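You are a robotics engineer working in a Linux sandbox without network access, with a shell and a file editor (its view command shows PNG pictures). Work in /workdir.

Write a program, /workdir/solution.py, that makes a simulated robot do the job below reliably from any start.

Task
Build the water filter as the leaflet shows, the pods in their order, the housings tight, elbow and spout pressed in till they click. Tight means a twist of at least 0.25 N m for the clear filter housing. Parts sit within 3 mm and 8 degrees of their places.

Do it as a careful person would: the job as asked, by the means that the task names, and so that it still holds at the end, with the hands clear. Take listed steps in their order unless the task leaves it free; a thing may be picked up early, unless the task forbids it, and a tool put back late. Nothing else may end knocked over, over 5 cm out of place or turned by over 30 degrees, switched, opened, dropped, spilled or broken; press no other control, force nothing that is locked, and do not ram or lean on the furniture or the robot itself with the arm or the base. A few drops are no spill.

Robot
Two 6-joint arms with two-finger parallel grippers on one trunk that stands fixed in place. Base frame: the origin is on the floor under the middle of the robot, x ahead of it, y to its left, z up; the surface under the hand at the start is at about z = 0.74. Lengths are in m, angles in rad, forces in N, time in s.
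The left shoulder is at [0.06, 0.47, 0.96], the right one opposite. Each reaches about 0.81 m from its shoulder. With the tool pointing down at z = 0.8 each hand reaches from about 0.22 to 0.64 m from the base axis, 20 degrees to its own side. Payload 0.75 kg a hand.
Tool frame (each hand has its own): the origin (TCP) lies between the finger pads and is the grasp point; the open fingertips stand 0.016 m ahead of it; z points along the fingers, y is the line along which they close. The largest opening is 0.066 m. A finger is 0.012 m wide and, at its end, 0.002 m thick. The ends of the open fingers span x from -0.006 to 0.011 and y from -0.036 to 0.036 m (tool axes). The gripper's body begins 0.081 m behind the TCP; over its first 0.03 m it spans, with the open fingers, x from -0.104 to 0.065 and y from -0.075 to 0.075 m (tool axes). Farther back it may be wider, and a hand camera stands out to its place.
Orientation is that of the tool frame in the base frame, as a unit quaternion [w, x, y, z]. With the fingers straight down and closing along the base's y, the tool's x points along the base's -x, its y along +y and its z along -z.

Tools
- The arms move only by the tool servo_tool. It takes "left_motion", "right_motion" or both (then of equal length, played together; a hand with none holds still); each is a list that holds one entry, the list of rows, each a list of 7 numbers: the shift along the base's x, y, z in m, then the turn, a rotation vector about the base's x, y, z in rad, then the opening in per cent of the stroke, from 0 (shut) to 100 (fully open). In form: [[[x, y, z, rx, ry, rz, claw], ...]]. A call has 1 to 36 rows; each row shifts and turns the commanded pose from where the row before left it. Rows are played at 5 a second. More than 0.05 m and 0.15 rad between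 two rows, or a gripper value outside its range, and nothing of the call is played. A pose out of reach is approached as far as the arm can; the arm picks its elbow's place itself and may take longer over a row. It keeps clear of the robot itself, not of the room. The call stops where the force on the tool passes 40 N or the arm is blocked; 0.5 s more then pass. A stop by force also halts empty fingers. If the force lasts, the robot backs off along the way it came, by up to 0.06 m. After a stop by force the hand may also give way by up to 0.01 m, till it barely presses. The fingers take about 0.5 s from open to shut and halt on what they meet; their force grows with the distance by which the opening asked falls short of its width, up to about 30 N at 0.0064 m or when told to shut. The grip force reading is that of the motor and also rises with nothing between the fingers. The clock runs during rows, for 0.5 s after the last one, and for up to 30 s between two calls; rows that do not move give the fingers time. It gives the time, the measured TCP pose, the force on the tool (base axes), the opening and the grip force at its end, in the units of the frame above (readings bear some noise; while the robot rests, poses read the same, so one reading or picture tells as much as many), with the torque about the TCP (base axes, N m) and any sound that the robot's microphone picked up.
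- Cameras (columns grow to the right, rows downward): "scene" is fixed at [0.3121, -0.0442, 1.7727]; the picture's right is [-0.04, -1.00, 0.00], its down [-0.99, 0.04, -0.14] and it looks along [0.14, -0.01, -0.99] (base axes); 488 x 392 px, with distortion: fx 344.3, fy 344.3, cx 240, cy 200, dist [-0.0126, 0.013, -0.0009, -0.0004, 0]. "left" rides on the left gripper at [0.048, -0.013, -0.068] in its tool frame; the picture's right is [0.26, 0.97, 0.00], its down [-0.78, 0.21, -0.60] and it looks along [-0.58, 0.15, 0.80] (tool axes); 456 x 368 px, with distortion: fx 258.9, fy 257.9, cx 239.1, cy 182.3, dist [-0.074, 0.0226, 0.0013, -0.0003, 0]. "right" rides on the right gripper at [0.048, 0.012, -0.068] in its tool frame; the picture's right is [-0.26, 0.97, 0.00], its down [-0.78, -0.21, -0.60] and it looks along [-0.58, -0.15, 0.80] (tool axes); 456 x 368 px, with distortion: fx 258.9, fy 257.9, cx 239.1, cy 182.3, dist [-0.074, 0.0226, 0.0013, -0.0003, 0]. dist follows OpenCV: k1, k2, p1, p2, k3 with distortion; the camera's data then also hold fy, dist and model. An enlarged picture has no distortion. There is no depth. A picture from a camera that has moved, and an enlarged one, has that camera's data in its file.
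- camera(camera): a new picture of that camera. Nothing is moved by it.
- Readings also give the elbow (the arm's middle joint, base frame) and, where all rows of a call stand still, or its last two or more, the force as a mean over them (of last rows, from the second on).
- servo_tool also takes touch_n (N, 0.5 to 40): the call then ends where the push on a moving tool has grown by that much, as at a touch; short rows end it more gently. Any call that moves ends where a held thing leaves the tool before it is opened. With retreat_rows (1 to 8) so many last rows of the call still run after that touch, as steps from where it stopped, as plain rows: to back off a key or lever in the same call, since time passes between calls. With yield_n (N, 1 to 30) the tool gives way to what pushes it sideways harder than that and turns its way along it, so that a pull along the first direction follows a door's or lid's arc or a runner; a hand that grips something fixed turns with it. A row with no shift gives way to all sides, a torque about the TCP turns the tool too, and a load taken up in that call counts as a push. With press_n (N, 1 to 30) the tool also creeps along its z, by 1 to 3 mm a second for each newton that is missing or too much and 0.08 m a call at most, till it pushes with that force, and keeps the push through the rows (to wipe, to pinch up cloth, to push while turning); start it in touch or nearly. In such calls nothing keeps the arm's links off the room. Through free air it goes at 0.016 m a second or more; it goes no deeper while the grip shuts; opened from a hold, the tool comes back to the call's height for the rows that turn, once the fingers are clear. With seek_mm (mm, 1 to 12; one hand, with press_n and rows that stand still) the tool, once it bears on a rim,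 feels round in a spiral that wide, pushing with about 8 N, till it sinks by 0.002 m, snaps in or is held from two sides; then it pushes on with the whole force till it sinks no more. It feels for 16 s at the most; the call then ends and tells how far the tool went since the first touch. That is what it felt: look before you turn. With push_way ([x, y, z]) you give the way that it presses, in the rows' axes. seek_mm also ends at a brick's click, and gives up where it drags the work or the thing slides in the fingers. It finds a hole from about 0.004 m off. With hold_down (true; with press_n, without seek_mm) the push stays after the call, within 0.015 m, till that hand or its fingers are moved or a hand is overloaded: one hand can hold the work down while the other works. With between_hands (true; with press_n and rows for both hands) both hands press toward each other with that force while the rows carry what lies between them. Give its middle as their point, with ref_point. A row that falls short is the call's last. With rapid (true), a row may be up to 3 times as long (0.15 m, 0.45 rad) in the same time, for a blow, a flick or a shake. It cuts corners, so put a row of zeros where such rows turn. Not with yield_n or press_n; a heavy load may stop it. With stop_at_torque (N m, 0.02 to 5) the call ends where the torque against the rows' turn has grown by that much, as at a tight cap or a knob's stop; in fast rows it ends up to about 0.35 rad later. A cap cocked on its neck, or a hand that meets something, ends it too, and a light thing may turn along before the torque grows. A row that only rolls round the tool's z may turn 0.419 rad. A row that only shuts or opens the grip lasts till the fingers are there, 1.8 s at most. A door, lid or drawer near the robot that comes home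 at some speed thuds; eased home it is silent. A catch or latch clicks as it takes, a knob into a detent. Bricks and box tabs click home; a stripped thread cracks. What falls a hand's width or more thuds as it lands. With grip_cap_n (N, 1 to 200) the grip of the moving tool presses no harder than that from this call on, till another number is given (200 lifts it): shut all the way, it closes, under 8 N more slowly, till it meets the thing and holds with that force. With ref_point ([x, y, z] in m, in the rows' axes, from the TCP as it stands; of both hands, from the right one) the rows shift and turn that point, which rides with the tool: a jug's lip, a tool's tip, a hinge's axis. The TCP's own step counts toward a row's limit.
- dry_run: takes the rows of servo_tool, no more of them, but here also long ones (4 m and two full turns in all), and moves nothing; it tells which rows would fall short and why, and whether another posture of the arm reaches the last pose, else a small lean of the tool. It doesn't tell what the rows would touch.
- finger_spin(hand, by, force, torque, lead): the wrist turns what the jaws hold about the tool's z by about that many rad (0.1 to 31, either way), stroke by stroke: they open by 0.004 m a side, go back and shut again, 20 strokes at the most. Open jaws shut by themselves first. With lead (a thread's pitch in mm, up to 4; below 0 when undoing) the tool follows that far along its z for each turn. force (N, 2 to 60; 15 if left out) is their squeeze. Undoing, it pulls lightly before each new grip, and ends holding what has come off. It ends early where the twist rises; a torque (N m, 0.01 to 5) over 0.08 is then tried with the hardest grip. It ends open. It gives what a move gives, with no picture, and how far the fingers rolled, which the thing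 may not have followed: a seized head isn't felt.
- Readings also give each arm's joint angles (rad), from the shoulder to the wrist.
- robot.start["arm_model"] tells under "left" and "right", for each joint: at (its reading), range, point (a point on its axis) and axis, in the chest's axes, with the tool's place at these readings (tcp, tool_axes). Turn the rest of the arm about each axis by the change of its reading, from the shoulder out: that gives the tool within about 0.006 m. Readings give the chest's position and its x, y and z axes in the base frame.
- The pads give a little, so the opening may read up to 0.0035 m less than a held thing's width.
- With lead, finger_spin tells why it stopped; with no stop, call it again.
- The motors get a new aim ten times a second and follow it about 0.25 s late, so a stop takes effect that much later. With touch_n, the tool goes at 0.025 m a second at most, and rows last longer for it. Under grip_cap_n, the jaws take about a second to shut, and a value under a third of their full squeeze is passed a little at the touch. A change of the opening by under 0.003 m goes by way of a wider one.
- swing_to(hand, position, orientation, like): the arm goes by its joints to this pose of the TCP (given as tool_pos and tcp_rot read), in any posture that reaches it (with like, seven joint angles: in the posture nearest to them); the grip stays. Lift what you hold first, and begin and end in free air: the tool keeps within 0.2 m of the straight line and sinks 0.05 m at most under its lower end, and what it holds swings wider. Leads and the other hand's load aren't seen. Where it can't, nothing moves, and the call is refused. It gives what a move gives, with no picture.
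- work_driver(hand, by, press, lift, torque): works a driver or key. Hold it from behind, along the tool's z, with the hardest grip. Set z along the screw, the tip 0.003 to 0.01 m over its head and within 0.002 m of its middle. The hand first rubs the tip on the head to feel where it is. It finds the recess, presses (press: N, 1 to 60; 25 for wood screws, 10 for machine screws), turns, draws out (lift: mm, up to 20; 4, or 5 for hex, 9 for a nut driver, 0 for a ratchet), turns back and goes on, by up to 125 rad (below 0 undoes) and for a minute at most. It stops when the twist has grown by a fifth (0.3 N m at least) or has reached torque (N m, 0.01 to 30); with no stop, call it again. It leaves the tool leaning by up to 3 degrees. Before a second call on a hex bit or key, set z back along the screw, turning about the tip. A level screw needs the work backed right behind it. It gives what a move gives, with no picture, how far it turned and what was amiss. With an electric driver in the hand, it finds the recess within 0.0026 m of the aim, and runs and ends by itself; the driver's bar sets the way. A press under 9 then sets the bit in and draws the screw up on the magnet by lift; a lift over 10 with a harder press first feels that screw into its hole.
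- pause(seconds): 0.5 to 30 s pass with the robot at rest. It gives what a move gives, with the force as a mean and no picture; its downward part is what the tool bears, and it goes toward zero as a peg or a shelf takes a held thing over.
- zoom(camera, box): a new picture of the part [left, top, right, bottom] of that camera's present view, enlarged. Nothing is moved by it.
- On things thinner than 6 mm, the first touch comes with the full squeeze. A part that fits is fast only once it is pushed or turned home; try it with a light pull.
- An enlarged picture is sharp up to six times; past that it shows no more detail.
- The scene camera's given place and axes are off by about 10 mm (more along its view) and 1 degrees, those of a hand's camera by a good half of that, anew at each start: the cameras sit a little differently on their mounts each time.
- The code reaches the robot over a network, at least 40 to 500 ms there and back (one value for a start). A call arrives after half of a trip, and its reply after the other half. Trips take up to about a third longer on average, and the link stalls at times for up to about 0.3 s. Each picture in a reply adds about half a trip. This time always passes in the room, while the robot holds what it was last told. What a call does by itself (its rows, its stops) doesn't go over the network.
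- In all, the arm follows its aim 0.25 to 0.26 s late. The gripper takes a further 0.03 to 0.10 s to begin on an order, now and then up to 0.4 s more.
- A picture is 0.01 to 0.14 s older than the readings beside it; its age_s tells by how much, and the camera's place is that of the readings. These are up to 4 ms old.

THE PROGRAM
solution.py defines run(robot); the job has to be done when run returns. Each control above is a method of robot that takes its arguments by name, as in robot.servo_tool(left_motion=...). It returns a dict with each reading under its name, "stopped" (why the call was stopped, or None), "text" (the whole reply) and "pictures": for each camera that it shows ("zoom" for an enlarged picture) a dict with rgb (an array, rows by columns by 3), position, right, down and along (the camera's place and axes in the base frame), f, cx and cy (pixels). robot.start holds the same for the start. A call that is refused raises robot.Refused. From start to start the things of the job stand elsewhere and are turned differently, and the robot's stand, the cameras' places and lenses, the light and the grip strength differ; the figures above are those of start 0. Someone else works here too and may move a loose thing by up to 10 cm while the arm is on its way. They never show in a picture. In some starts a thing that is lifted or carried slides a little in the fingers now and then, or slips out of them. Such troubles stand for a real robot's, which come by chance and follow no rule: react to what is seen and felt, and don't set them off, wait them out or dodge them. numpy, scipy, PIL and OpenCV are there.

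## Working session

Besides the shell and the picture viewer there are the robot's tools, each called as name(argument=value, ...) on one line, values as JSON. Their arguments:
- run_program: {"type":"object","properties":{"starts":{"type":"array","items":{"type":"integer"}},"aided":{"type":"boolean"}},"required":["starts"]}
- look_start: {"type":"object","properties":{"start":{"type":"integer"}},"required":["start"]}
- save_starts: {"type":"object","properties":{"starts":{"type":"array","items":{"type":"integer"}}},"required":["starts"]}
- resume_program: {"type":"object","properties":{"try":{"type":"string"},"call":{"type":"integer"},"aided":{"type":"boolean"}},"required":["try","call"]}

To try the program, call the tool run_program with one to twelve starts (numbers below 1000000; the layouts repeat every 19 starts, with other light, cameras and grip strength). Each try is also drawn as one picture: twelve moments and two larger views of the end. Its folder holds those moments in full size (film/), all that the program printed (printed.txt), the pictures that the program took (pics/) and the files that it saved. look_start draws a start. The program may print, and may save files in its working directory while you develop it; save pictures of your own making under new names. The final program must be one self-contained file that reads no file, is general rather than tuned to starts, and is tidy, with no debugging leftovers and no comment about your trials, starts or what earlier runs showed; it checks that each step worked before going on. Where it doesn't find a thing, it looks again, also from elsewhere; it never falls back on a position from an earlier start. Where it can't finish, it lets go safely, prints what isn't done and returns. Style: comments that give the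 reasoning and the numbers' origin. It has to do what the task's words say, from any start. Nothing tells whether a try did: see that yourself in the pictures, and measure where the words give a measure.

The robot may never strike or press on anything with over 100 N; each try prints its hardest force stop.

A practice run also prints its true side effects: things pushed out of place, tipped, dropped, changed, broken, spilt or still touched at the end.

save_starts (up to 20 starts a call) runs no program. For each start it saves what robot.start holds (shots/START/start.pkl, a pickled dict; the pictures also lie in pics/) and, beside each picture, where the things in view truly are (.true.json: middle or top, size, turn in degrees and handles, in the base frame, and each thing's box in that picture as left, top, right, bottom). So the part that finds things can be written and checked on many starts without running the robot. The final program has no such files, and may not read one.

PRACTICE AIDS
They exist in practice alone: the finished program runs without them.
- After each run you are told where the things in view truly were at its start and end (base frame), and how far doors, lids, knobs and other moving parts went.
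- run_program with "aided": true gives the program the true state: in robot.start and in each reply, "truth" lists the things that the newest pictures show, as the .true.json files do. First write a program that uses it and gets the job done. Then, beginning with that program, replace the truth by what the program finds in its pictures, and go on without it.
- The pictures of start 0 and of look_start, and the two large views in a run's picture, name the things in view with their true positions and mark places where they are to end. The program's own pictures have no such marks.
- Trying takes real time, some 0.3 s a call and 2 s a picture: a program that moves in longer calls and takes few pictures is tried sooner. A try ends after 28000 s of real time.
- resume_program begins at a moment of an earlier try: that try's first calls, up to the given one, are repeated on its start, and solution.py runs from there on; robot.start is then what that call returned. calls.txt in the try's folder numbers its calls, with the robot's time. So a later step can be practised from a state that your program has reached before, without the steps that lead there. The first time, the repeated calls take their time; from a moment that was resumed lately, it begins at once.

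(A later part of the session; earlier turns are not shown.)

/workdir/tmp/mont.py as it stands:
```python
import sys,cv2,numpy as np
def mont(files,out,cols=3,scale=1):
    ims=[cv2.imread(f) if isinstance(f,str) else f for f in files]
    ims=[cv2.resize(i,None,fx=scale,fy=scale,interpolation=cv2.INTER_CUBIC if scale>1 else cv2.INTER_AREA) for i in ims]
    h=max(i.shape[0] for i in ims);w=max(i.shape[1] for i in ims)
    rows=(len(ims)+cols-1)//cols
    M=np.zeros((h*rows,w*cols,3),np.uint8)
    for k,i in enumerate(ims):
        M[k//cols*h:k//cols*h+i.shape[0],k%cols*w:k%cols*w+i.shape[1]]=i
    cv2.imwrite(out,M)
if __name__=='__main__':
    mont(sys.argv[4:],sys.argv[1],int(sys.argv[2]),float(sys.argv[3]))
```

```bash
cd /workdir && cat parts/80_job.py exp/dev.py
```

```text
# ---------------------------------------------------------------- the job
REGRIP = 6      # what setting a part down and taking it up anew adds to a plan's cost


class Seat:
    """Where a part belongs.

    In mm: its place along the plate, the height of its foot when home and when it starts to
    enter, and how far above home the fingers let go. core is the seat of the tube that it goes
    onto; over is a seat that it has to pass on its way down.
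    """

    def __init__(self, plate, kind, y, foot, mouth, drop, core=None, over=None):
        self.plate, self.kind, self.y, self.core, self.over = plate, kind, y, core, over
        self.home, self.depth, self.drop = shift(MM * (y * Y + foot * Z)), (mouth - foot) * MM, drop * MM
        self.part = None

    def __str__(self):
        return self.kind.name + (f" at station {STATIONS.index(self.y) + 1}" if self.y in STATIONS else "")

    def foot(self, yaw=0.0):
        return self.plate.T @ self.home @ turn(Z, yaw)

    def mouth(self, yaw=0.0):
        T = self.foot(yaw) @ shift(self.depth * Z)
        if self.core:
            T[:2, 3] = apply(self.core.part.T, TUBE.length * Z)[:2]
        return T

    def yaw(self, part):
        M = inv(self.foot()) @ part.T
        return np.arctan2(M[1, 0], M[0, 0]) * self.kind.pointed

    def holds(self, part, height=0.0, within=2.5 * MM):
        """Whether the part stands here, that far above home."""
        *aside, up = apply(inv(self.foot()), part.T[:3, 3])
        return part.shape is self.kind and norm(aside) < 4 * MM and abs(up - height) < within and part.tilt < 7 * DEG


def leaflet_seats(plate):
    """All seats in the leaflet's order."""
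    rings = [Seat(plate, RING, y, 0, BOSS, 5.5) for y in STATIONS]      # the fingertips reach below a ring
    tubes = [Seat(plate, TUBE, y, 0, BOSS, 1) for y in STATIONS]
    fillings = [Seat(plate, kind, tube.y, BOSS, 103, 0.5, tube) for kind, tube in zip(CARTRIDGES, tubes)]
    fillings += [Seat(plate, kind, STATIONS[2], BOSS + 20 * k, 103, 0.5, tubes[2]) for k, kind in enumerate(PODS)]
    caps = [Seat(plate, CAP, tube.y, BOSS + 80, 103, 0.5, tube) for tube in tubes]
    # A housing's home here is where it lands on the thread. The middle one is turned while there is most room.
    housings = [Seat(plate, HOUSING, caps[k].y, 10.3, BOSS, -0.5, over=caps[k]) for k in (1, 0, 2)]
    fittings = [Seat(plate, kind, y, -STEM, 0, 4) for kind, y in zip((ELBOW, SPOUT), PORTS)]
    return rings + tubes + fillings + caps + housings + fittings


class Job:
    def __init__(self, robot):
        arms = [Arm(robot, side) for side in ("left", "right")]
        self.world = World(robot, arms)
        self.hands = [Hand(self.world, arm) for arm in arms]
        self.seats = []

    def persist(self, step, *arguments, tries=6):
        """Does a step; after a setback it frees the hands and has another go."""
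        for left in range(tries)[::-1]:
            try:
                self.free_hands()
                return step(*arguments)
            except Setback as setback:
                print(f"setback: {setback}")
                if not left:
                    raise

    def free_hands(self):
        for hand in self.hands:
            if hand.part and hand.empty():
                self.world.lose(hand.part)
                hand.part = None
            if hand.part and hand.part.holder:
                hand.release(hand.part.holder)
            elif hand.part:
                hand.part.T = hand.arm.tool() @ hand.hold
                hand.arm.slide(shift(headroom(hand.part, hand.obstacles()) * Z) @ hand.arm.tool())
                hand.set_down(hand.carry(self.ways_down(hand, self.rests(hand.part))))
            hand.withdraw()
            hand.park()

    def get_ready(self):
        self.world.take_stock()
        self.seats = leaflet_seats(self.world.plate)

    # -- choosing moves

    def places(self, part, targets=None, without=(), added=()):
        """For each target (a pose of the part and its extra cost; else where it lies), both hands' sites."""
        if targets is None:
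            ends = [part.T] + [swivel(part.T, part.middle, np.pi * part.T[:3, 0])] * part.shape.two_ended
            spins = [0] if part.shape.pointed else [0, 3.3, 6.7]     # these fill the gaps between the grips' bearings
            targets = [(T @ turn(Z, spin * DEG), 0) for T in ends for spin in spins]
        obstacles = [[*hand.obstacles(part, *without), *added] for hand in self.hands]
        return [[Site(hand, Thing(part.shape, T), all_grasps(part.shape), things, extra)
                 for hand, things in zip(self.hands, obstacles)] for T, extra in targets]

    def access(self, part, **changes):
        """The cost of the easiest grasp of the part where it lies."""
        return best_site(sum(self.places(part, **changes), [])).cost

    def ways_down(self, hand, targets):
        grasps, obstacles = hand.grasps(), hand.obstacles()
        return [Site(hand, Thing(hand.part.shape, T), grasps, obstacles, extra) for T, extra in targets]

    def rests(self, part):
        """Free poses on the board for a part that has to change hands or be taken another way."""
        world, kind, targets = self.world, part.shape, []
        things = [thing for thing in world.things(part) if thing.shape not in (BOARD, TABLE)]
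        loose = [other for other in world.parts if other is not part and not other.holder]
        spots = apply(world.board.T, grid(np.arange(-0.14, 0.05, 0.02), np.arange(-0.32, 0.33, 0.02), [0]))
        for tilt in kind.rests:
            lying = abs(np.sin(tilt)) > 0.01
            for yaw in np.arange(0, 360, 30 if lying else 360) * DEG:
                poses = shift(spots) @ resting(kind, turn(Z, yaw) @ turn(X, tilt))
                points = apply(poses, kind.surface[::4])
                room, elbow_room = (gaps(points.reshape(-1, 3), group, reach).reshape(len(poses), -1).min(1)
                                    for group, reach in ((things, 0.04), (loose, 0.1)))
                room = np.minimum(room, (BOARD.high - np.abs(apply(inv(world.board.T), points)))[..., :2].min((1, 2)))
                costs = np.where(room > 0.012, REGRIP + 2 * lying + 60 * (0.04 - room) + 30 * (0.1 - elbow_room), np.inf)
                targets += [(poses[k], costs[k]) for k in peaks(-costs, spots, 0.05, 30)]
        return targets

    @staticmethod
    def goals(seat):
        """A fitting may go in pointing any way, since it can be turned in its port."""
        yaws = np.arange(-180, 180, 20) * DEG if seat.kind.pointed else [0]
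        return [(shift(seat.drop * Z) @ seat.foot(yaw), 3 * abs(yaw)) for yaw in yaws]

    def plan(self, part, seats, direct=True):
        """The next move on the part's way to one of the seats, and whether it ends there."""
        start, goal = self.places(part), self.places(part, [goal for seat in seats for goal in self.goals(seat)])
        straight = best_chain([start, goal]) if direct else NO_MOVE
        if straight.cost < 2.5 * REGRIP:
            return straight, True
        rests = self.places(part, self.rests(part))
        move = min(straight, best_chain([start, rests, goal]), key=lambda move: move.cost)
        if move is NO_MOVE:
            move = best_chain([start, rests, rests, goal])
        return move, move is straight and move is not NO_MOVE

    def candidates(self, seat):
        """The parts that could fill a seat; like parts go to their seats in the order they lie from left to right."""
        parts = [part for part in self.world.parts if part.shape is seat.kind and not part.done]
        rank = sum(other.kind is seat.kind and not other.part and other.y < seat.y for other in self.seats)
        ys = sorted(part.middle[1] for part in parts)[:rank + 1]
        return sorted(parts, key=lambda part: abs(part.middle[1] - ys[-1]) + 0.1 * part.middle[0] - seat.holds(part))

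    def stroke(self, part, angle):
        """The best grasp for turning a standing part toward that angle, and how far it gets."""
        turns, best = np.linspace(0, angle, int(abs(angle) / (20 * DEG)) + 2), (np.inf, NO_MOVE, 0)
        for hand in self.hands:
            obstacles = hand.obstacles(part)
            sites = [Site(hand, Thing(part.shape, part.T @ turn(Z, yaw)), all_grasps(part.shape), obstacles, rise=0)
                     for yaw in turns]
            for count in range(2, len(turns) + 1):
                move = best_move(sites[:count], rigid=True)
                best = min(best, ((move.cost / count + 2) / (count - 1), move, turns[count - 1]), key=lambda way: way[0])
        if best[1] is NO_MOVE:
            raise Setback(f"there is no room to turn the {part.shape.name}")
        return best[1:]

    # -- the steps

    def relay(self, part, move):
        """Lays the part on the board where the move ends, or else as near as its hold allows."""
        hand, target = move.sites[0].hand, move.sites[1].part
        hand.pick(part, move.sites[0], move.choices[0])
        hand.set_down(hand.carry(self.ways_down(hand, [(target.T, 0)])))
        hand.park()

    def move_aside(self, part):
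        move, _ = self.plan(part, [seat for seat in self.seats if seat.kind is part.shape and not seat.part], direct=False)
        if move is not NO_MOVE:
            self.relay(part, move)

    def uncover(self, part):
        """Moves a neighbour aside if that makes the part much easier to get at."""
        saving = self.access(part) - 2 * REGRIP
        for other in self.world.parts:
            if saving > 0 and other is not part and not other.holder and norm(other.middle - part.middle) < 0.16:
                if self.access(part, without=[other]) + self.access(other) < saving:
                    return self.move_aside(other)

    def fetch_early(self):
        """Brings to the front what would be hard to get at behind the growing filter."""
        self.world.survey()
        kinds = [seat.kind for seat in self.seats]
        for part in sorted((part for part in self.world.parts if not part.holder), key=self.access):
            earlier = self.seats[:kinds.index(part.shape) + kinds.count(part.shape) - 1]
            used = [other for other in self.world.parts if other.shape in kinds[:kinds.index(part.shape)]]
            later = self.access(part, without=used, added=[Thing(seat.kind, seat.foot()) for seat in earlier])
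            if later > REGRIP:
                if later > 2 * REGRIP:
                    self.uncover(part)
                if self.access(part) + REGRIP < later:
                    self.move_aside(part)

    def bring(self, seat):
        """Gets a part to stand in the seat."""
        for _ in range(5):
            self.world.survey()
            for part in self.candidates(seat):
                if part.holder and seat.holds(part, within=9 * MM if seat.over else 2.5 * MM):
                    return part
                self.uncover(part)
                move, direct = self.plan(part, [seat])
                if move is not NO_MOVE:
                    break
            else:
                raise Setback(f"no {seat.kind.name} is within reach")
            if not direct:
                self.relay(part, move)
                continue
            hand = move.sites[0].hand
            hand.pick(part, move.sites[0], move.choices[0])
            part.T = hand.carry(self.ways_down(hand, self.goals(seat)))
            hand.insert(seat, seat.yaw(part))
            if seat.holds(part):
                return part
            break
        raise Setback(f"the {seat} does not sit right")

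    def screw_on(self, seat, part):
        move, angle = self.stroke(part, -159 * DEG)
        move.sites[0].hand.screw(part, move, angle)
        if not seat.holds(part, -8 * MM):
            raise Setback(f"the {seat} is stuck short of its ring")

    def snap_in(self, seat, part):
        """Turns a fitting in its port till it points at the robot, and presses it home."""
        for _ in range(6):
            # The long spout has to swing round on the side away from the housings.
            outward = np.sign(seat.y) * np.pi / 2 * (seat.kind is SPOUT)
            wanted = wrap(-seat.yaw(part) - outward) + outward
            move, angle = self.stroke(part, wanted)
            hand = move.sites[0].hand
            for other in self.hands:
                if other is not hand:
                    other.park()
            hand.reach_for(part, move.sites[0], move.choices[0])
            hand.grasp(part, move.sites[0].grasps.widths[move.choices[0]])
            hand.twist(angle, part.T[:3, 3], 0.1)
            for _ in range(3 * (angle == wanted)):
                hand.study_load(hand.views(part.anchor, part.middle), plate=True)
                if abs(seat.yaw(part)) < 2.5 * DEG:
                    snapped = hand.press()
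                    hand.release(self.world.plate)
                    if snapped and seat.holds(part) and abs(seat.yaw(part)) < 6 * DEG:
                        return
                    raise Setback(f"the {seat} has not clicked home")
                hand.twist(-seat.yaw(part), part.T[:3, 3], 0.03)
            hand.release(self.world.plate)
        raise Setback(f"the {seat} does not turn")

    def fill(self, seat):
        part = self.bring(seat)
        if seat.kind is HOUSING:
            self.free_hands()
            self.screw_on(seat, part)
        elif seat.kind.pointed:
            self.snap_in(seat, part)
        seat.part, part.done = part, True

    def build(self):
        self.persist(self.get_ready)
        for hand in self.hands:
            self.persist(hand.calibrate)
        self.persist(self.world.survey)
        self.persist(self.fetch_early)
        for seat in self.seats:
            self.persist(self.fill, seat)


def run(robot):
    job = Job(robot)
    try:
        job.build()
    except Setback:
        print("not done:", ", ".join(str(seat) for seat in job.seats if not seat.part) or "the whole job")
    try:
        job.persist(job.free_hands)
    except Setback:
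        print("not done: getting the hands clear")
# ================================================================ DEV HARNESS
import pickle as _pk, os as _os, time as _time, traceback as _tb, json as _json, resource as _res
np.set_printoptions(precision=1, suppress=True, linewidth=200)
cv2.setNumThreads(1)
exec(open('/workdir/exp/draw.py').read())
_CFG = _json.load(open('/workdir/tmp/cfg.json'))
class _D: calls = 0; t = 0; n = 0; depth = 0; truth = {}; job = None; log = None; robot = None; t0 = _time.time(); mock = False; cur = None
def _log(*a):
    _D.log.write('%4d %6.1f ' % (_D.calls, _D.t) + ' ' * _D.depth + ' '.join(str(x) for x in a) + '\n'); _D.log.flush()
_print = print
def print(*a, **k):
    _log('PRINT', *a)
    if not str(a[0]).startswith('setback') or _D.mock: _print(*a, **k)
class _Robot:
    def __init__(s, r): s._r = r; s.start = r.start; s.Refused = r.Refused
    def __getattr__(s, name):
        f = getattr(s._r, name)
        def g(**k):
            _D.calls += 1
            r = f(**k); _D.t = r.get('time_s', _D.t)
            if r.get('truth'): _D.truth[k.get('camera')] = (_D.calls, r['truth'])
            if r.get('stopped'): _log('STOP', name, r['stopped'], '|', r['text'][:260].replace('\n', ' '))
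            if 'heard' in r.get('text', ''): _log('HEARD', r['text'].partition('heard')[2][:60].replace('\n', ' '))
            return r
        return g
def _names():
    N = {}
    for k, v in globals().items():
        if isinstance(v, Shape) or (isinstance(v, type) and v.__module__ == Shape.__module__): N[k] = v
        elif k in ('PODS', 'CARTRIDGES', 'FINGERS', 'PALMS'): N.update({f'{k}{i}': x for i, x in enumerate(v)})
    N['robot'] = _D.robot; N['PALM'] = copy(PALMS[0])
    return N
def _save(obj, path):
    ids = {id(v): k for k, v in _names().items()}
    class P(_pk.Pickler):
        def persistent_id(s, o):
            if isinstance(o, View): return ('view', [dict(p, rgb=cv2.imencode('.jpg', np.asarray(p['rgb'], np.uint8), [1, 97, cv2.IMWRITE_JPEG_SAMPLING_FACTOR, cv2.IMWRITE_JPEG_SAMPLING_FACTOR_444])[1]) for p in o.pictures], o.T, o.white, o.blockers)
            return ids.get(id(o))
    with open(path, 'wb') as f: P(f).dump(obj)
def _load(path):
    N = _names(); seen = {}
    class U(_pk.Unpickler):
        def persistent_load(s, k):
            if isinstance(k, tuple):
                key = k[1][0]['rgb'].tobytes()
                if key not in seen: seen[key] = View([dict(p, rgb=cv2.imdecode(p['rgb'], 1)) for p in k[1]], *k[2:])
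                return seen[key]
            return N[k]
    with open(path, 'rb') as f: return U(f).load()
Arm.palm = property(lambda s: PALMS[s.side == 'right'], lambda s, v: None)
_vi = View.__init__
def _vinit(s, pictures, T, white, blockers): _vi(s, pictures, T, white, blockers); s.white = white
View.__init__ = _vinit
def _fmt(x):
    if isinstance(x, Thing): return '%s@%s t%.0f' % (x.shape.name, (x.middle * 1e3).round(), angle_between(x.T[:3, 2], Z) / DEG)
    if isinstance(x, Move):
        if x is NO_MOVE: return 'NO_MOVE'
        o = '%s c%.1f' % (x.sites[0].hand.arm.side, x.cost)
        for s, k in list(zip(x.sites, x.choices))[::max(1, len(x.sites) - 1)]:
            T = s.stops(k)[0]; o += ' [%s c%.1f hd%.0f tl%.0f q%s]' % (_fmt(s.part), s.cost[k], np.arctan2(T[1, 2], T[0, 2]) / DEG, np.arccos(-T[2, 2]) / DEG, s.hand.arm.joints(T))
        return o
    if isinstance(x, (Seat, str, bool, np.bool_)): return str(x)
    if isinstance(x, (float, np.floating)): return '%.3f' % x
    if isinstance(x, tuple): return ' '.join(_fmt(y) for y in x)
    if isinstance(x, Hand): return x.arm.side[0].upper()
    return ''
def _trace(cls, name, after=None, enter=True):
    f = getattr(cls, name, None)
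    if f is None: return
    def g(*a, **k):
        if enter: _log(name, _fmt(a))
        _D.depth += 1; t = _time.process_time(); c = _D.calls
        try: r = f(*a, **k)
        finally: _D.depth -= 1
        if after: _log(name, '->', after(r, *a, **k), '(%dc %.1fs)' % (_D.calls - c, _time.process_time() - t))
        return r
    setattr(cls, name, g)
def _true(part):
    """error against the truth, in the plate's frame"""
    W = _D.job.world; L = [t for c, T in sorted(_D.truth.values(), key=lambda x: -x[0]) if c > _D.calls - 2 for t in T]
    for t in L:
        if 'manifold' in t['name'] or 'base' in t['name']: _D.plate = t
    L = [t for t in L if all(w in t['name'] for w in part.shape.name.split())]
    if not L: return ''
    G = shift(np.round((W.plate.T[:3, 3] - [.548, -.03, 0]) / .05) * .05 * [1, 1, 0] + [.54807, -.0301, .7817]) @ inv(W.plate.T)
    m = apply(G, part.middle); t = min(L, key=lambda t: norm(m - t['centre']))
    return 'TRUE err %s tilt %s' % ((m - t['centre']) * 1e3, t['tilt'])
def _picture(views, things, tag, about):
    if _D.mock: return
    W = _D.job.world; ims = []
    for v in views:
        near = norm(v.T[:3, 3] - about) < .25
        ims.append(draw(v, things, W.things(), scale=400 / (v.high - v.low)[1], text=tag) if near else draw(v, things, W.things(), scale=400, about=about, size=.16))
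    cv2.imwrite('v/%04d.jpg' % _D.calls, np.hstack([i[:399] for i in ims]))
_study = Hand.study
def _st(s, views, *fr, plate=False, **k):
    W = s.world; p0 = W.plate.T; th = [f.subject for f in fr]; T0 = [t.T for t in th]
    if _CFG.get('keep') and not _D.mock:
        lv, W.last_view = W.last_view, None; _save((s, views, fr, plate), 'v/%04d.pkl' % _D.calls); W.last_view = lv
    try: r = _study(s, views, *fr, plate=plate, **k)
    finally: _picture(views, th + [W.plate] * plate, '%d %s' % (_D.calls, th[0].shape.name), th[0].anchor)
    o = 'share %s' % np.array2string(np.array(_D.shares), precision=2)
    for t, T in zip(th, T0): o += ' | %s d%s r%.1f tilt %.1f' % (t.shape.name, (t.anchor - apply(T, t.shape.anchor)) * 1e3, angle_between(T[:3, 2], t.T[:3, 2]) / DEG, t.tilt / DEG)
    if plate: o += ' | plate %s' % (step_between(p0, W.plate.T) * 1e3)
    if plate and _D.cur: o += ' | vs mouth %s foot %s yaw %.1f' % ((th[0].T - _D.cur.mouth())[:3, 3] * 1e3, (th[0].T - _D.cur.foot())[:3, 3] * 1e3, _D.cur.yaw(th[0]) / DEG)
    _log('study', o, _true(th[0]))
    return r
Hand.study = _st
_fit = fit
def fit(*a, **k):
    _D.shares = _fit(*a, **k); return _D.shares
def _off(arm, T): d = step_between(T, arm.tool()); return 'off %s %.1fdeg' % (d[:3] * 1e3, norm(d[3:]) / DEG)
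for _n in ('pick', 'insert', 'release', 'set_down', 'screw', 'calibrate', 'reach_for'): _trace(Hand, _n)
for _n in ('relay', 'fill', 'snap_in', 'screw_on'): _trace(Job, _n)
_trace(World, 'lose')
_trace(Job, 'access', lambda r, s, p, **k: _fmt(p) + ' %s %.1f' % (list(k), r), False); _trace(Job, 'plan', lambda r, *a, **k: _fmt(r), False); _trace(Job, 'stroke', lambda r, *a, **k: _fmt(r), False)
_trace(Arm, 'settle', lambda r, s, T, *a, **k: _off(s, T) + ' trim %s' % (s.trim * 1e3).round(), False)
_trace(Arm, 'grip', lambda r, s, *a, **k: 'w %.1f' % (s.width * 1e3), False)
_trace(Hand, 'advance', lambda r, s, T, *a, **k: _off(s.arm, T) + ' F %s' % s.arm.force, False)
_trace(Hand, 'travel', lambda r, s, q: _off(s.arm, s.arm.tool(q)) + ' q %s' % q, False)
_trace(Hand, 'twist', lambda r, s, a, *b, **k: '%.0f ' % (a / DEG) + _off(s.arm, s.arm.tool(s.arm.goal)) + ' Mz %.2f F %s' % (s.arm.torque[2], s.arm.force), False)
_trace(Hand, 'entered', lambda r, *a: r, False); _trace(Hand, 'press', lambda r, *a: r, False)
_trace(Camera, 'calibrate', lambda r, s, *a: '%.2f %s %s' % (r, s.arm.base_error * 1e3, s.arm.joint_error * 1e3), False)
_view = World.view
def _vw(s, camera, *a, **k):
    v = _view(s, camera, *a, **k)
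    if camera is s.camera: _D.scene = v
    return v
World.view = _vw
def _sv(r, W, *a, **k):
    if not _D.mock: cv2.imwrite('v/s%04d.jpg' % _D.calls, draw(_D.scene, W.things(), scale=760, about=W.board.T[:3, 3] + .05 * X, size=.8, text=_os.path.basename(_os.getcwd()) + ' %d' % _D.calls))
    return 'missing %s weak %s' % ([k.name for k in W.missing], [(t.shape.name, round(float(x), 2)) for t, x in W.seen.items() if x < .5 and t in W.things() and not getattr(t, 'done', 0)])
_trace(World, 'survey', _sv, False)
_search = World.search
def _se(s, kind, views, *a):
    if not _D.mock and getattr(_D, 'saved', 0) != _D.calls: _D.saved = _D.calls; _save((s, views), 'v/search%04d.pkl' % _D.calls)
    n = len(s.parts); _search(s, kind, views, *a); _log('search', kind.name, [_fmt(p) for p in s.parts[n:]])
World.search = _se
class _Enough(BaseException): pass
_persist = Job.persist
def _ps(s, step, *a, **k):
    _D.n += 1
    if _D.n <= getattr(s, '_skip', 0): return
    _D.cur = a[0] if a and isinstance(a[0], Seat) else None
    if _D.n > 4 and step.__name__ != 'free_hands':
        a0 = a[0] if a else ''
        try: s.free_hands()
        except Setback as e: _log('setback before checkpoint', e)
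        if not _D.mock and (step.__name__ == 'fill' or not getattr(_D, 'first', 0)):
            _D.first = 1; _D.robot.pause(seconds=.5); s._skip = _D.n - 1; _save(s, 'ck_%04d.pkl' % _D.calls); _log('CHECKPOINT', step.__name__, a0, 'real %.0fs cpu %.0fs mem %dMB' % (_time.time() - _D.t0, _time.process_time(), _res.getrusage(0).ru_maxrss / 1024))
        if _CFG.get('until') and _CFG['until'] in f'{step.__name__} {a0}' or _os.path.exists('/workdir/tmp/halt'): raise _Enough
    if 'tries' in _CFG: k['tries'] = _CFG['tries']
    return _persist(s, step, *a, **k)
Job.persist = _ps
_Job, _run = Job, run
_ji = Job.__init__
def _jinit(s, robot):
    if _D.resume: s.__dict__.update(_load(_D.resume).__dict__)
    else: _ji(s, robot)
    _D.job = s
Job.__init__ = _jinit
def run(robot):
    _os.makedirs('v', exist_ok=True); _D.log = open('log.txt', 'w'); _D.robot = _Robot(robot); _D.resume = None
    if robot.start.get('time_s', 0) > 1:
        _D.resume = _CFG['resume']; _D.calls = int(_D.resume[-8:-4])
    try: _run(_D.robot)
    except _Enough: pass
    except Exception: _log(_tb.format_exc()); _print('CRASH', _tb.format_exc().splitlines()[-1])
    _log('END', sum(bool(s.part) for s in _D.job.seats), 'seats; real %.0fs cpu %.0fs' % (_time.time() - _D.t0, _time.process_time()))
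_route = route
def route(arm, q, obstacles, load):
    try: return _route(arm, q, obstacles, load)
    except Setback:
        stops = [arm.goal, raised(arm, arm.goal, 1.0), raised(arm, q, 1.0), q]
        for n, (a, b) in enumerate(zip(stops, stops[1:])):
            path = np.linspace(a, b, 20); P = np.concatenate([arm_points(arm, path, max(arm.opening, arm.width)), apply(arm.tool(path), load)], 1); m = P.shape[1]
            _log('ROUTE leg', n, a, arm.tool(a)[:3, 3] * 1e3, [(t.shape.name, round(d.min() * 1e3), int(i[d.argmin()] // m), (apply(inv(arm.tool(a)), P[0, i[d.argmin()] % m]) * 1e3).round().tolist()) for t, i, d in nearby(P.reshape(-1, 3), obstacles, .01) if d.min() < .004])
        raise
```

```bash
cd /workdir && tail -n 1 runs/026*/log.txt; cat tmp/rs.py tmp/dl.py tmp/lg.sh tmp/sm.py tmp/ed.py exp/draw.py; ls runs/026_start8 runs/026_start8/v | head -50; du -sh runs; df -h . | tail -1
```

```text
==> runs/026_start2/log.txt <==
 576  938.0 END 7 seats; real 1653s cpu 119s

==> runs/026_start3/log.txt <==
 182  295.4 END 0 seats; real 510s cpu 79s

==> runs/026_start8/log.txt <==
1018 1639.4 END 16 seats; real 3296s cpu 173s
"""replay saved studies: python tmp/rs.py RUN [calls..] -> tmp/v/NNNN.jpg"""
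exec(open('/workdir/tmp/dl.py').read())
run_=sys.argv[1];fs=sorted(glob.glob(f'/workdir/runs/{run_}/v/0*.pkl')) if len(sys.argv)<3 else [f'/workdir/runs/{run_}/v/{int(c):04d}.pkl' for c in sys.argv[2:]]
os.makedirs('tmp/v',exist_ok=True);os.chdir('tmp');_D.mock=False;_D.log=sys.stdout
for f in fs:
    h,views,fr,plate=_load(f);_D.calls=int(f[-8:-4]);_D.job=h;t=time.process_time()
    try:h.study(views,*fr,plate=plate)
    except Setback as e:print(e)
    _D.t=time.process_time()-t
import sys,os,glob,time
os.environ['OPENBLAS_NUM_THREADS']='1';os.chdir('/workdir');sys.path.insert(0,'tmp')
exec(compile(open('tmp/sol.py').read(),'tmp/sol.py','exec'));exec(compile(open('exp/dev.py').read(),'exp/dev.py','exec'))
from mont import mont
_CFG.clear();_D.mock=True;_D.log=open('/dev/null','w');_D.robot=object();print=_print
def why(J,part,hand,ghosts=()):
    s=Site(hand,part,all_grasps(part.shape),hand.obstacles(part)+list(ghosts));arm=hand.arm
    idx=np.flatnonzero(np.isfinite(s.cost));print(hand.arm.side,len(idx),'reachable, rise',s.rise)
    for k in idx[np.argsort(s.cost[idx])][:40]:
        at,back,lifted=s.stops(k);q=arm.joints(np.stack([at,back,lifted]));P=arm_points(arm,q,s.grasps.openings[k])
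        o=[(t.shape.name,round(d.min()*1e3),int(i[d.argmin()]//P.shape[1]),(apply(inv(at),P[0,i[d.argmin()]%P.shape[1]])*1e3).round().astype(int).tolist()) for t,i,d in nearby(P.reshape(-1,3),s.obstacles,.01) if d.min()<.0057]
        print(k,'hd %.0f tl %.0f up %.1f'%(np.arctan2(at[1,2],at[0,2])/DEG,np.arccos(-at[2,2])/DEG,at[2,0]),q[0],o)
def rect(view,T,xs,ys):
    """picture of the plane z=0 of T: rows along xs, columns along ys (mm)"""
    P=apply(inv(view.T)@T,grid(xs,ys,[0])*MM).reshape(len(xs),len(ys),3);x,y=P[...,0]/P[...,2],P[...,1]/P[...,2];im=np.zeros(x.shape+(3,),np.uint8)
    for p in view.pictures:
        k1,k2,p1,p2,_=p.get('dist',np.zeros(5));r=x*x+y*y;k=1+k1*r+k2*r*r
        m=np.stack([x*k*p['f']+p['cx']-.5,y*k*p.get('fy',p['f'])+p['cy']-.5],-1).astype(np.float32)
        cv2.remap(np.ascontiguousarray(np.asarray(p['rgb'],np.uint8)[...,::-1]),m,None,cv2.INTER_CUBIC,im,cv2.BORDER_TRANSPARENT)
    return im
# sh tmp/lg.sh RUN FROM TO [grep] [width]
awk -v a=$2 -v b=$3 '$1+0>=a && $1+0<=b' /workdir/runs/$1/log.txt | grep -E "${4:-.}" | sed -E 's/^ *([0-9]+) +[0-9.]+ +/\1 /; s/ +/ /g; s/\[ /[/g; s/ \]/]/g; s/\([0-9]+c [0-9.]+s\)//; s/ yaw -?0.0//; s/study share //' | cut -c1-${5:-200}
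"""python tmp/sm.py RUNPREFIX : compact log summary"""
import sys,glob,re
for f in sorted(glob.glob(f'/workdir/runs/{sys.argv[1]}*/log.txt')):
    o=f.split('/')[-2]+': '
    for l in open(f):
        m=re.match(r'\s*(\d+)\s+\S+\s+(\S+) *(.*)',l)
        if not m:continue
        c,k,r=m.groups()
        if k=='fill':w=r.split();o+=' %s%s@%s'%(w[0][:3],w[-1] if 'station' in r else '',c)
        elif k=='relay':o+=' (relay %s@%s)'%(r.split('@')[0],c)
        elif k=='lose':o+=' <lose %s@%s>'%(r.split('@')[0],c)
        elif k=='PRINT':o+='\n   !!%s %s\n  '%(c,r[:90].replace('setback: ',''))
        elif k=='STOP' and 'torque' not in r.split('|')[0]:o+=' <STOP@%s %s>'%(c,r.split('|')[0][11:70])
        elif k=='HEARD':o+=' <%s@%s>'%(r[:14].strip(': '),c)
        elif k=='entered' and 'False' in r:o+=' x'
        elif k in('END','Traceback'):o+=' '+k+'@'+c+' '+r
    print(o)
import glob
def sub(n,a,b,cnt=1):
    p=glob.glob(f'/workdir/parts/{n}*.py')[0] if isinstance(n,int) else n;s=open(p).read()
    assert s.count(a)>=1,(p,a[:60]);assert cnt!=1 or s.count(a)==1,('many',p,a[:60]);open(p,'w').write(s.replace(a,b))
def between(n,a,b,new):
    p=glob.glob(f'/workdir/parts/{n}*.py')[0] if isinstance(n,int) else n;s=open(p).read()
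    i=s.index(a);j=s.index(b,i+1) if b else len(s);open(p,'w').write(s[:i]+new+s[j:])
def draw(view, things, others=(), scale=1.0, about=None, size=None, text=''):
    lo,hi=view.low,view.high
    if about is not None:
        c=apply(inv(view.T),about);u=c[:2]/c[2]*view.f;w=view.f*size/2/c[2];lo,hi=u-w,u+w;scale=scale/(2*w)
    W,H=((hi-lo)*scale+.01).astype(int);g=(np.stack(np.meshgrid(np.arange(W),np.arange(H)),-1)/scale+lo)/view.f
    im=np.zeros((H,W,3),np.uint8)
    for p in view.pictures:
        k1,k2,p1,p2,_=p.get('dist',np.zeros(5));x,y=g[...,0],g[...,1];r=x*x+y*y;k=1+k1*r+k2*r*r
        m=np.stack([(x*k+2*p1*x*y+p2*(r+2*x*x))*p['f']+p['cx']-.5,(y*k+p1*(r+2*y*y)+2*p2*x*y)*p.get('fy',p['f'])+p['cy']-.5],-1).astype(np.float32)
        cv2.remap(np.ascontiguousarray(np.asarray(p['rgb'],np.uint8)[...,::-1]),m,None,cv2.INTER_LINEAR,im,cv2.BORDER_TRANSPARENT)
    im=np.clip(im*(235/max(np.quantile(im[::4,::4],.98),80)),0,255).astype(np.uint8)
    for t in things:
        o=Outline(t,view,[*things,*others],300)
        if not len(o.edges):continue
        for u,w in zip((o.project()[0]-lo)*scale,o.match()[0]):
            cv2.circle(im,(int(u[0]*8),int(u[1]*8)),7,(0,255,0) if w>.5 else (0,255,255) if w>.25 else (255,0,255),-1,cv2.LINE_AA,3)
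    if view.T[2,1]>0 and view.T[2,3]<1.5:im=im[::-1,::-1].copy()
    cv2.putText(im,text,(3,13),0,.45,(0,0,0),3);cv2.putText(im,text,(3,13),0,.45,(255,255,0),1)
    return im
runs/026_start8:
calls.txt
ck_0058.pkl
film
film.png
log.txt
pics
printed.txt
solution.py
v

runs/026_start8/v:
0070.jpg
0070.pkl
0074.jpg
0074.pkl
0077.jpg
0077.pkl
0083.jpg
0083.pkl
0086.jpg
0086.pkl
0090.jpg
0090.pkl
0100.jpg
0100.pkl
0102.jpg
0102.pkl
0106.jpg
0106.pkl
0109.jpg
0109.pkl
0114.jpg
0114.pkl
0118.jpg
0118.pkl
0122.jpg
0122.pkl
0130.jpg
0130.pkl
0135.jpg
0135.pkl
0138.jpg
0138.pkl
0142.jpg
0142.pkl
0146.jpg
0146.pkl
0152.jpg
0152.pkl
1.9G	runs
/dev/vda        252G  3.5G   78G   5% /
```

```bash
cd /workdir && grep -n "fill" runs/026_start8/log.txt | cut -c1-100; sh tmp/lg.sh 026_start8 700 800 . 210
```

```text
45:  62  121.1 fill  ring at station 1
69:  91  182.2 fill  ring at station 2
95: 123  231.9 fill  ring at station 3
120: 153  275.0 fill  ring at station 3
159: 206  343.8 fill  tube at station 1
186: 241  401.8 fill  tube at station 2
211: 271  444.7 fill  tube at station 3
236: 300  488.1 fill  white cartridge at station 1
269: 349  562.1 fill  black cartridge at station 2
298: 390  622.6 fill  orange pod at station 3
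323: 421  668.5 fill  green pod at station 3
352: 456  721.3 fill  yellow pod at station 3
379: 486  766.1 fill  purple pod at station 3
406: 520  814.9 fill  cap at station 1
432: 551  857.6 fill  cap at station 2
485: 626  962.2 fill  cap at station 2
531: 694 1064.7 fill  cap at station 2
566: 740 1137.4 fill  cap at station 3
596: 773 1183.2 fill  housing at station 2
704: 914 1465.3 fill  housing at station 1
734: 951 1523.8 fill  housing at station 1
782:1001 1611.0 fill  housing at station 1
701 settle -> off [-0.2 1.1 1.3] 0.1deg trim [-2. -10. 2. -5. 5. 7.] 
702 [0.77] | cap d[0.3 1.8 3.3] r4.2 tilt 0.4 TRUE err [3.2 -1.6 -1.2] tilt 0
704 settle -> off [-0.4 -0. -0.6] 0.1deg trim [-0. -8. -6. -4. 11. 5.] 
705 [0.74] | cap d[0.6 1.7 2.9] r4.5 tilt 0.7 TRUE err [3.5 -1.7 -1.6] tilt 0
706 advance -> off [-0.2 -0.6 0.5] 0.1deg F [-0.5 -0.6 1.6] 
707 grip -> w 19.1 
709 [0.65] | cap d[-2.1 -1.4 0.8] r0.5 tilt 0.6 TRUE err [3.6 -2.2 -1.5] tilt 1
710 travel -> off [-0.5 -1.1 2.3] 0.5deg q [0.8 0.8 0.9 -0.1 0.9 0.1] 
710 insert R cap at station 2 0.000
712 [0.65 0.4 0.65] | cap d[-0.5 -0.4 0.3] r0.7 tilt 1.1 | tube d[-4.7 2.5 -0.2] r6.4 tilt 7.8 | plate [-2.5 0.5 -0.3 -0.5 -1.5 -7.5] | vs mouth [-12.3 -10.3 24.3] foot [1.4 -2.2 33.3] TRUE err [2.8 -0.2 -1.] t
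715 settle -> off [-0.4 -0.3 0.3] 0.1deg trim [1. -9. -2. -5. -5. 10.] 
717 [0.43 0.29 0.61] | cap d[-0.5 -0.5 0.3] r1.6 tilt 1.5 | tube d[-2.9 -0.7 -0.5] r3.3 tilt 8.5 | plate [0.8 0.4 -1.8 3.6 0.3 4.] | vs mouth [4.7 0.6 9.4] foot [11.8 7.3 18.4] TRUE err [1.9 -1.3 1.1] tilt 1
717 [0.42] | cap d[2.7 1.1 -0.7] r5.1 tilt 5.0 TRUE err [5. 0.4 0.1] tilt 1
721 settle -> off [0.8 -0.6 1.9] 0.3deg trim [3. -8. 2. -8. -6. 8.] 
723 [0.62 0.28 0.67] | cap d[-2. -0.7 -0.] r5.2 tilt 5.2 | tube d[-1.5 -2.3 0.4] r3.0 tilt 8.0 | plate [0.1 -0.5 0.6 0.8 0.7 -0.5] | vs mouth [2.5 3.2 8.3] foot [6.4 6. 17.3] TRUE err [2.6 0.2 -0.] tilt 6
726 settle -> off [0. -0.7 0.1] 0.4deg trim [1. -13. 10. -5. -15. 11.] 
728 [0.64 0.25 0.72] | cap d[0.1 0.1 -0.1] r0.3 tilt 0.1 | tube d[-0.9 -0.6 0.3] r1.2 tilt 8.4 | plate [0.3 0.3 -0.1 -0. -1.5 1.9] | vs mouth [1.8 0.6 7.1] foot [3.9 1.8 16.1] TRUE err [2.9 -0.1 -0.2] tilt 0
729 settle -> off [-0.3 -0. 0.5] 0.3deg trim [1. -8. 1. -4. -6. 9.] 
731 [0.65 0.29 0.67] | cap d[0.1 0.1 -0.1] r0.0 tilt 0.5 | tube d[-1.3 -0.8 0.4] r1.5 tilt 9.3 | plate [-0.1 0.3 0. 0.5 -0.2 0.2] | vs mouth [2.4 1.7 7.4] foot [2.1 1.1 16.4] TRUE err [3.2 0.1 0.1] tilt 1
732 settle -> off [0.9 0. -0.6] 0.2deg trim [1. -14. 11. -4. -13. 11.] 
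733 advance -> off [-1.1 0.7 0.8] 0.2deg F [-0.4 -1.6 2.5] 
735 [0.47 0.73] | cap d[-1.1 -0.7 0.7] r2.0 tilt 1.9 | plate [0.5 0.1 0.5 -1.2 1.2 0.2] | vs mouth [-3. -0.5 -7.5] foot [-3.3 -1. 1.5] TRUE err [2. -1. 0.2] tilt 0
735 [0.53] | cap d[2.6 1. 0.3] r0.6 tilt 0.6 TRUE err [5.7 0.8 -0.2] tilt 0
735 entered -> True 
735 release R base plate@[544. -32. 773.] t0
736 grip -> w 38.0 
739 [0.52 0.75] | cap d[-0.7 -3.3 -0.5] r4.2 tilt 4.5 | plate [0.5 -0. -0.4 -1.3 0.4 1.2] | vs mouth [-0.9 -2. -7.9] foot [-1.2 -2.5 1.1] TRUE err [0.6 -1.6 0.7] tilt 0
740 travel -> off [-3.1 1.1 -1.5] 1.3deg q [-0.4 -0.4 2.3 0.7 1.2 -1.8] 
740 fill cap at station 3
744 survey -> missing [] weak [] 
744 access -> cap@[676. -189. 748.] t0 [] 0.9 
744 plan -> right c1.4 [cap@[676. -189. 748.] t0 c0.9 hd37 tl30 q[0.4 1.1 0.8 0.2 0.7 -0.4]] [cap@[543. -123. 884.] t0 c0.5 hd39 tl30 q[0.6 0.6 1.4 0. 0.7 -0.1]] True 
744 pick R cap@[676. -189. 748.] t0 
744 reach_for R cap@[676. -189. 748.] t0 
745 travel -> off [-2.6 2.2 -5.9] 1.0deg q [0.4 1. 1. 0.2 0.7 -0.4] 
747 settle -> off [0.1 0.6 1.2] 0.2deg trim [-3. -10. 13. 15. -14. -9.] 
748 [0.7] | cap d[-0.5 -0.7 -1.5] r0.2 tilt 0.2 TRUE err [3.6 2. -1.5] tilt 0
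749 advance -> off [-1.2 -0. -1.5] 0.1deg F [-9.4 -4.5 2.2] 
750 grip -> w 18.8 
752 [0.43] | cap d[-0.6 1.3 0.] r0.4 tilt 1.0 TRUE err [3.2 1.2 -1.2] tilt 1
752 [0.43] | cap d[-0.7 1.3 0.] r0.5 tilt 1.0 TRUE err [3.1 1.3 -1.2] tilt 1
753 travel -> off [-1.7 -0.7 -1.5] 0.5deg q [0.6 0.5 1.3 0. 0.7 -0.1] 
753 insert R cap at station 3 -0.000
755 [0.54 0.36 0.71] | cap d[-0.6 -0.4 0.3] r1.4 tilt 1.8 | tube d[-0.2 -0.1 -0.5] r0.2 tilt 1.7 | plate [-0.7 0.6 0.4 0.6 0.1 -3.4] | vs mouth [-0.9 0.3 19.9] foot [-1.6 -1.5 28.9] TRUE err [3.8 -0.6 -0.4] til
757 settle -> off [-0.6 -0.4 1.2] 0.2deg trim [-2. -8. 5. 3. -12. -1.] 
759 [0.47 0.41 0.67] | cap d[-0.4 -0.2 0.2] r0.5 tilt 0.4 | tube d[3.6 2.9 -0.8] r5.1 tilt 4.6 | plate [0.1 0.2 -1.1 2.1 0.6 0.3] | vs mouth [-8.2 -6.5 9.7] foot [-1.9 -2.5 18.7] TRUE err [2.3 -1.6 0.4] tilt 2
759 [0.45] | cap d[5.7 4.6 -2.1] r10.8 tilt 10.7 TRUE err [8.2 3.4 -1.9] tilt 2
762 settle -> off [0.6 0.5 -0.3] 0.2deg trim [-1. -13. 6. -1. -9. 4.] 
764 [0.42 0.42 0.63] | cap d[-1.1 -0.4 0.5] r1.2 tilt 1.1 | tube d[-0.5 -0.8 -0.5] r0.9 tilt 3.7 | plate [-0.1 0.5 -0.2 1.7 0.2 1.7] | vs mouth [0.3 1.5 7.5] foot [5.6 3.7 16.5] TRUE err [6.7 2.9 -1.8] tilt 10
764 [0.44] | cap d[-1.2 -1.2 1.] r2.8 tilt 2.5 TRUE err [6.7 2. -1.3] tilt 10
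765 advance -> off [-1. 1.2 -0.] 0.2deg F [4.7 4.7 1.] 
767 [0.48 0.61] | cap d[1.3 0.9 -1.7] r2.2 tilt 2.1 | plate [0.3 -0.3 -0.4 1.3 0.2 2.1] | vs mouth [-0.2 2.3 -9.7] foot [5.1 4.5 -0.7] TRUE err [8.1 2.8 -3.1] tilt 8
767 [0.52] | cap d[1.7 -0.6 -0.9] r7.8 tilt 7.6 TRUE err [8.6 1.3 -2.3] tilt 8
768 entered -> True 
768 release R base plate@[545. -32. 773.] t0
769 grip -> w 37.7 
772 [0.56 0.63] | cap d[-6.4 -2.3 -1.9] r7.8 tilt 2.1 | plate [0.3 0.5 -0. -0.1 -0.6 0.3] | vs mouth [-6.2 -4.9 -8.4] foot [-0.9 -2.7 0.6] TRUE err [1.5 -1.7 1.3] tilt 0
773 travel -> off [-1.8 2.2 1.3] 1.3deg q [-0.4 -0.4 2.3 0.7 1.2 -1.8] 
773 fill housing at station 2
777 survey -> missing [] weak [] 
777 access -> housing@[499. 216. 809.] t0 [] 0.0 
777 plan -> left c3.0 [housing@[499. 216. 809.] t0 c1.1 hd-94 tl45 q[-0.2 0.6 1.6 -0.9 1. 1.9]] [housing@[545. -33. 848.] t0 c1.9 hd-51 tl45 q[-0.8 0.9 0.9 -0.1 0.6 0.2]] True 
777 pick L housing@[499. 216. 809.] t0 
777 reach_for L housing@[499. 216. 809.] t0 
778 travel -> off [-0. -1.3 -2.6] 0.2deg q [-0.2 0.5 1.6 -0.8 1.2 1.8] 
781 settle -> off [-0.5 -1.6 -1.7] 0.3deg trim [2. -4. -9. 1. 8. -4.] 
782 [0.57] | housing d[0.9 2.4 1.3] r1.5 tilt 1.5 TRUE err [-204.3 100.7 13.8] tilt 54
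784 settle -> off [0.5 0.7 0.3] 0.3deg trim [-1. 0. -6. -0. 7. 0.] 
785 [0.57] | housing d[0.6 2.6 1.4] r1.4 tilt 1.4 TRUE err [-204.5 100.9 13.9] tilt 54
786 advance -> off [-0.3 -0.7 -0.7] 0.2deg F [-3.6 0.7 2.7] 
787 grip -> w 55.1 
789 [0.66] | housing d[0.9 0. 0.] r0.7 tilt 1.5 TRUE err [-205.9 100.9 38.5] tilt 54
790 travel -> off [-0.8 -0.5 -2.5] 1.0deg q [-0.8 0.8 0.6 -0.1 0.9 0.1] 
790 insert L housing at station 2 -0.000
792 [0.54 0.3 0.85] | housing d[-0.2 0.4 -0.2] r0.3 tilt 1.3 | tube d[4.2 -0.1 0.6] r4.3 tilt 5.4 | plate [-0.7 1. 1. -1.9 0.1 4.2] | vs mouth [-1.5 -0.1 107.1] foot [-1.5 -0.1 110.8] TRUE err [-153.5 -151.4 16
795 settle -> off [-0.2 0.1 0.6] 0.2deg trim [3. -13. 9. -3. -13. -0.] 
797 [0.58 0.68 0.85] | housing d[0.1 -0.2 -0.1] r0.1 tilt 0.2 | tube d[1.9 -1.1 0.2] r4.0 tilt 1.5 | plate [0.9 -0.2 -1.4 -6. -1.6 2.8] | vs mouth [7.7 -1.3 97.9] foot [7.7 -1.3 101.6] TRUE err [-145.1 -152.4 1
798 settle -> off [-0.2 -0.6 -1.6] 0.3deg trim [4. -16. 10. -2. -13. 5.] 
800 [0.54 0.79 0.86] | housing d[-0.1 0.1 0.1] r0.1 tilt 0.6 | tube d[0.1 -0.3 0.] r0.9 tilt 0.6 | plate [0.2 0.2 -0.3 -1.1 -1.3 -0.7] | vs mouth [11.6 -5.2 94.8] foot [11.6 -5.1 98.5] TRUE err [-140.5 -155.9 1
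```

```bash
cd /workdir && ls runs/026_start8/v/0[3-9]*.jpg | sed 's/.*\///; s/.jpg//' | tr '\n' ' '; cd runs/026_start8/v; python /workdir/tmp/mont.py /workdir/tmp/m.png 2 0.9 0755.jpg 0759.jpg 0772.jpg 0792.jpg 0800.jpg 0789.jpg; cd /workdir; sh tmp/lg.sh 026_start8 800 850 . 190
```

```text
0308 0310 0314 0318 0322 0325 0330 0336 0340 0348 0357 0361 0364 0370 0374 0379 0382 0389 0398 0402 0405 0411 0414 0420 0429 0432 0436 0439 0442 0445 0448 0455 0464 0466 0470 0473 0476 0479 0485 0494 0498 0501 0505 0508 0512 0519 0529 0533 0536 0539 0542 0546 0550 0558 0561 0565 0568 0572 0576 0581 0584 0588 0593 0596 0600 0605 0608 0611 0616 0620 0625 0635 0639 0642 0646 0651 0654 0659 0662 0666 0672 0675 0678 0684 0687 0693 0702 0705 0709 0712 0717 0723 0728 0731 0735 0739 0748 0752 0755 0759 0764 0767 0772 0782 0785 0789 0792 0797 0800 0802 0808 0814 0817 0821 0825 0830 0832 0834 0912 0923 0927 0931 0934 0938 0941 0944 0950 0960 0964 0966 0974 0983 0985 0989 0992 0995 800 [0.54 0.79 0.86] | housing d[-0.1 0.1 0.1] r0.1 tilt 0.6 | tube d[0.1 -0.3 0.] r0.9 tilt 0.6 | plate [0.2 0.2 -0.3 -1.1 -1.3 -0.7] | vs mouth [11.6 -5.2 94.8] foot [11.6 -5.1 98.5] TRUE 
802 [0.69 0.54] | housing d[-0.1 -0.1 0.] r0.1 tilt 0.7 | plate [-3.6 1.1 -0.2 4.2 -1.3 4.7] | vs mouth [15.2 -6.3 95.] foot [15.1 -6.3 98.7] TRUE err [-136.7 -156.4 151.1] tilt 54
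806 settle -> off [-1. -1.7 0.6] 0.3deg trim [0. -11. 11. -6. -11. 6.] 
808 [0.58 0.58] | housing d[-3.7 0. 1.] r3.6 tilt 3.4 | plate [-1.1 0. 0.4 4.7 -0.8 -0.6] | vs mouth [-4.2 -1.1 8.2] foot [-4.2 -1.1 11.9] TRUE err [-153.5 -152.1 64.3] tilt 54
812 settle -> off [-0.2 0.4 1.4] 0.1deg trim [2. -7. -0. -2. -7. 2.] 
814 [0.65 0.6] | housing d[-1.4 -2.5 1.2] r2.8 tilt 2.5 | plate [0.9 -0.8 -0.2 2.2 1.4 -4.6] | vs mouth [-2.6 -1.2 9.8] foot [-2.6 -1.2 13.5] TRUE err [-153.3 -152.5 66.] tilt 54
815 settle -> off [0.7 -0.2 0.4] 0.3deg trim [3. -8. 1. -9. -4. 7.] 
817 [0.64 0.55] | housing d[0.1 -0.2 0.] r0.2 tilt 0.6 | plate [0.4 -0.6 0.2 1.1 1.7 -2.4] | vs mouth [0.8 0.2 7.3] foot [0.8 0.2 11.] TRUE err [-152.6 -149.6 63.5] tilt 54
819 advance -> off [0. -1.1 0.6] 0.3deg F [-12.2 11.1 3.1] 
821 [0.63 0.62] | housing d[-0. -0.1 -0.8] r0.0 tilt 0.3 | plate [0.3 -0.6 -1.1 -1.3 0.2 -0.2] | vs mouth [-0.8 -0.6 -3.3] foot [-0.8 -0.6 0.4] TRUE err [-153.4 -150.8 52.9] tilt 54
821 entered -> True 
821 release L base plate@[543. -33. 772.] t0
822 grip -> w 66.1 
825 [0.6 0.59] | housing d[0.4 -0.2 0.8] r0.5 tilt 0.3 | plate [0.3 0.1 0.7 -0.1 0.6 -0.9] | vs mouth [-0.7 -0.9 -3.2] foot [-0.7 -0.9 0.5] TRUE err [-153.8 -151. 53.] tilt 54
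826 travel -> off [-0.4 -1.7 3.9] 1.3deg q [0.3 -0.4 2.3 -0.8 1.3 1.8] 
826 screw_on housing at station 2 housing@[542. -33. 848.] t0
826 stroke -> right c4.3 [housing@[542. -33. 848.] t0 c1.1 hd90 tl35 q[0.6 1. 0.7 0.5 1.1 -1.1]] [housing@[542. -33. 848.] t0 c1.4 hd-9 tl35 q[0.9 1. 0.7 -0.6 1.2 1.2]] -1.734 
826 screw R housing@[542. -33. 848.] t0 right c4.3 [housing@[542. -33. 848.] t0 c1.1 hd90 tl35 q[0.6 1. 0.7 0.5 1.1 -1.1]] [housing@[542. -33. 848.] t0 c1.4 hd-9 tl35 q[0.9 1. 0.7 -0.6 1.2 1
826 reach_for R housing@[542. -33. 848.] t0 
827 travel -> off [0.3 2.4 -2.7] 0.6deg q [0.6 0.8 0.8 0.5 1.2 -1.2] 
829 settle -> off [0.2 0.9 0.8] 0.1deg trim [-2. -13. 21. 8. -10. -5.] 
830 [0.46] | housing d[2.4 -1.3 -1.] r3.0 tilt 2.7 TRUE err [-150. -150.2 51.9] tilt 54
831 settle -> off [-0.7 0.1 -1.1] 0.3deg trim [-4. -16. 25. 11. -15. -8.] 
832 [0.49] | housing d[1.9 -2.7 1.2] r1.2 tilt 1.1 TRUE err [-151.2 -154.5 54.2] tilt 54
833 settle -> off [-0.3 -0.3 0.3] 0.3deg trim [-5. -10. 14. 13. -7. -9.] 
834 [0.49] | housing d[3. 0.9 -1.7] r1.2 tilt 0.9 TRUE err [-149.9 -149.6 51.2] tilt 54
835 advance -> off [0.9 -1.4 0.2] 0.2deg F [-11.1 -8.2 0.8] 
836 grip -> w 55.1 
837 twist -> -99 off [-0.5 -0.4 -0.3] 1.0deg Mz 0.13 F [-7.5 -10.3 1.2] 
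839 grip -> w 66.1 
840 twist -> 99 off [1. -1.1 -0.9] 0.4deg Mz -0.05 F [-9.8 -7.6 0.2] 
842 settle -> off [-1.4 -1.6 -2.6] 0.9deg trim [-4. -18. 31. 14. -20. -10.] 
843 grip -> w 54.8 
844 twist -> -99 off [-0.7 -1.9 -0.5] 1.1deg Mz 0.13 F [-8. -10.8 1.8] 
846 grip -> w 66.1 
847 twist -> 99 off [0.8 -1.5 -0.3] 0.5deg Mz -0.07 F [-10.8 -6.6 -0.5] 
848 settle -> off [0.3 1. -0.8] 0.5deg trim [-5. -12. 14. 10. -2. -5.] 
849 grip -> w 55.1 
850 twist -> -99 off [-0.7 -0. -0.6] 0.9deg Mz 0.10 F [-5.4 -8.1 -0.4] 
```

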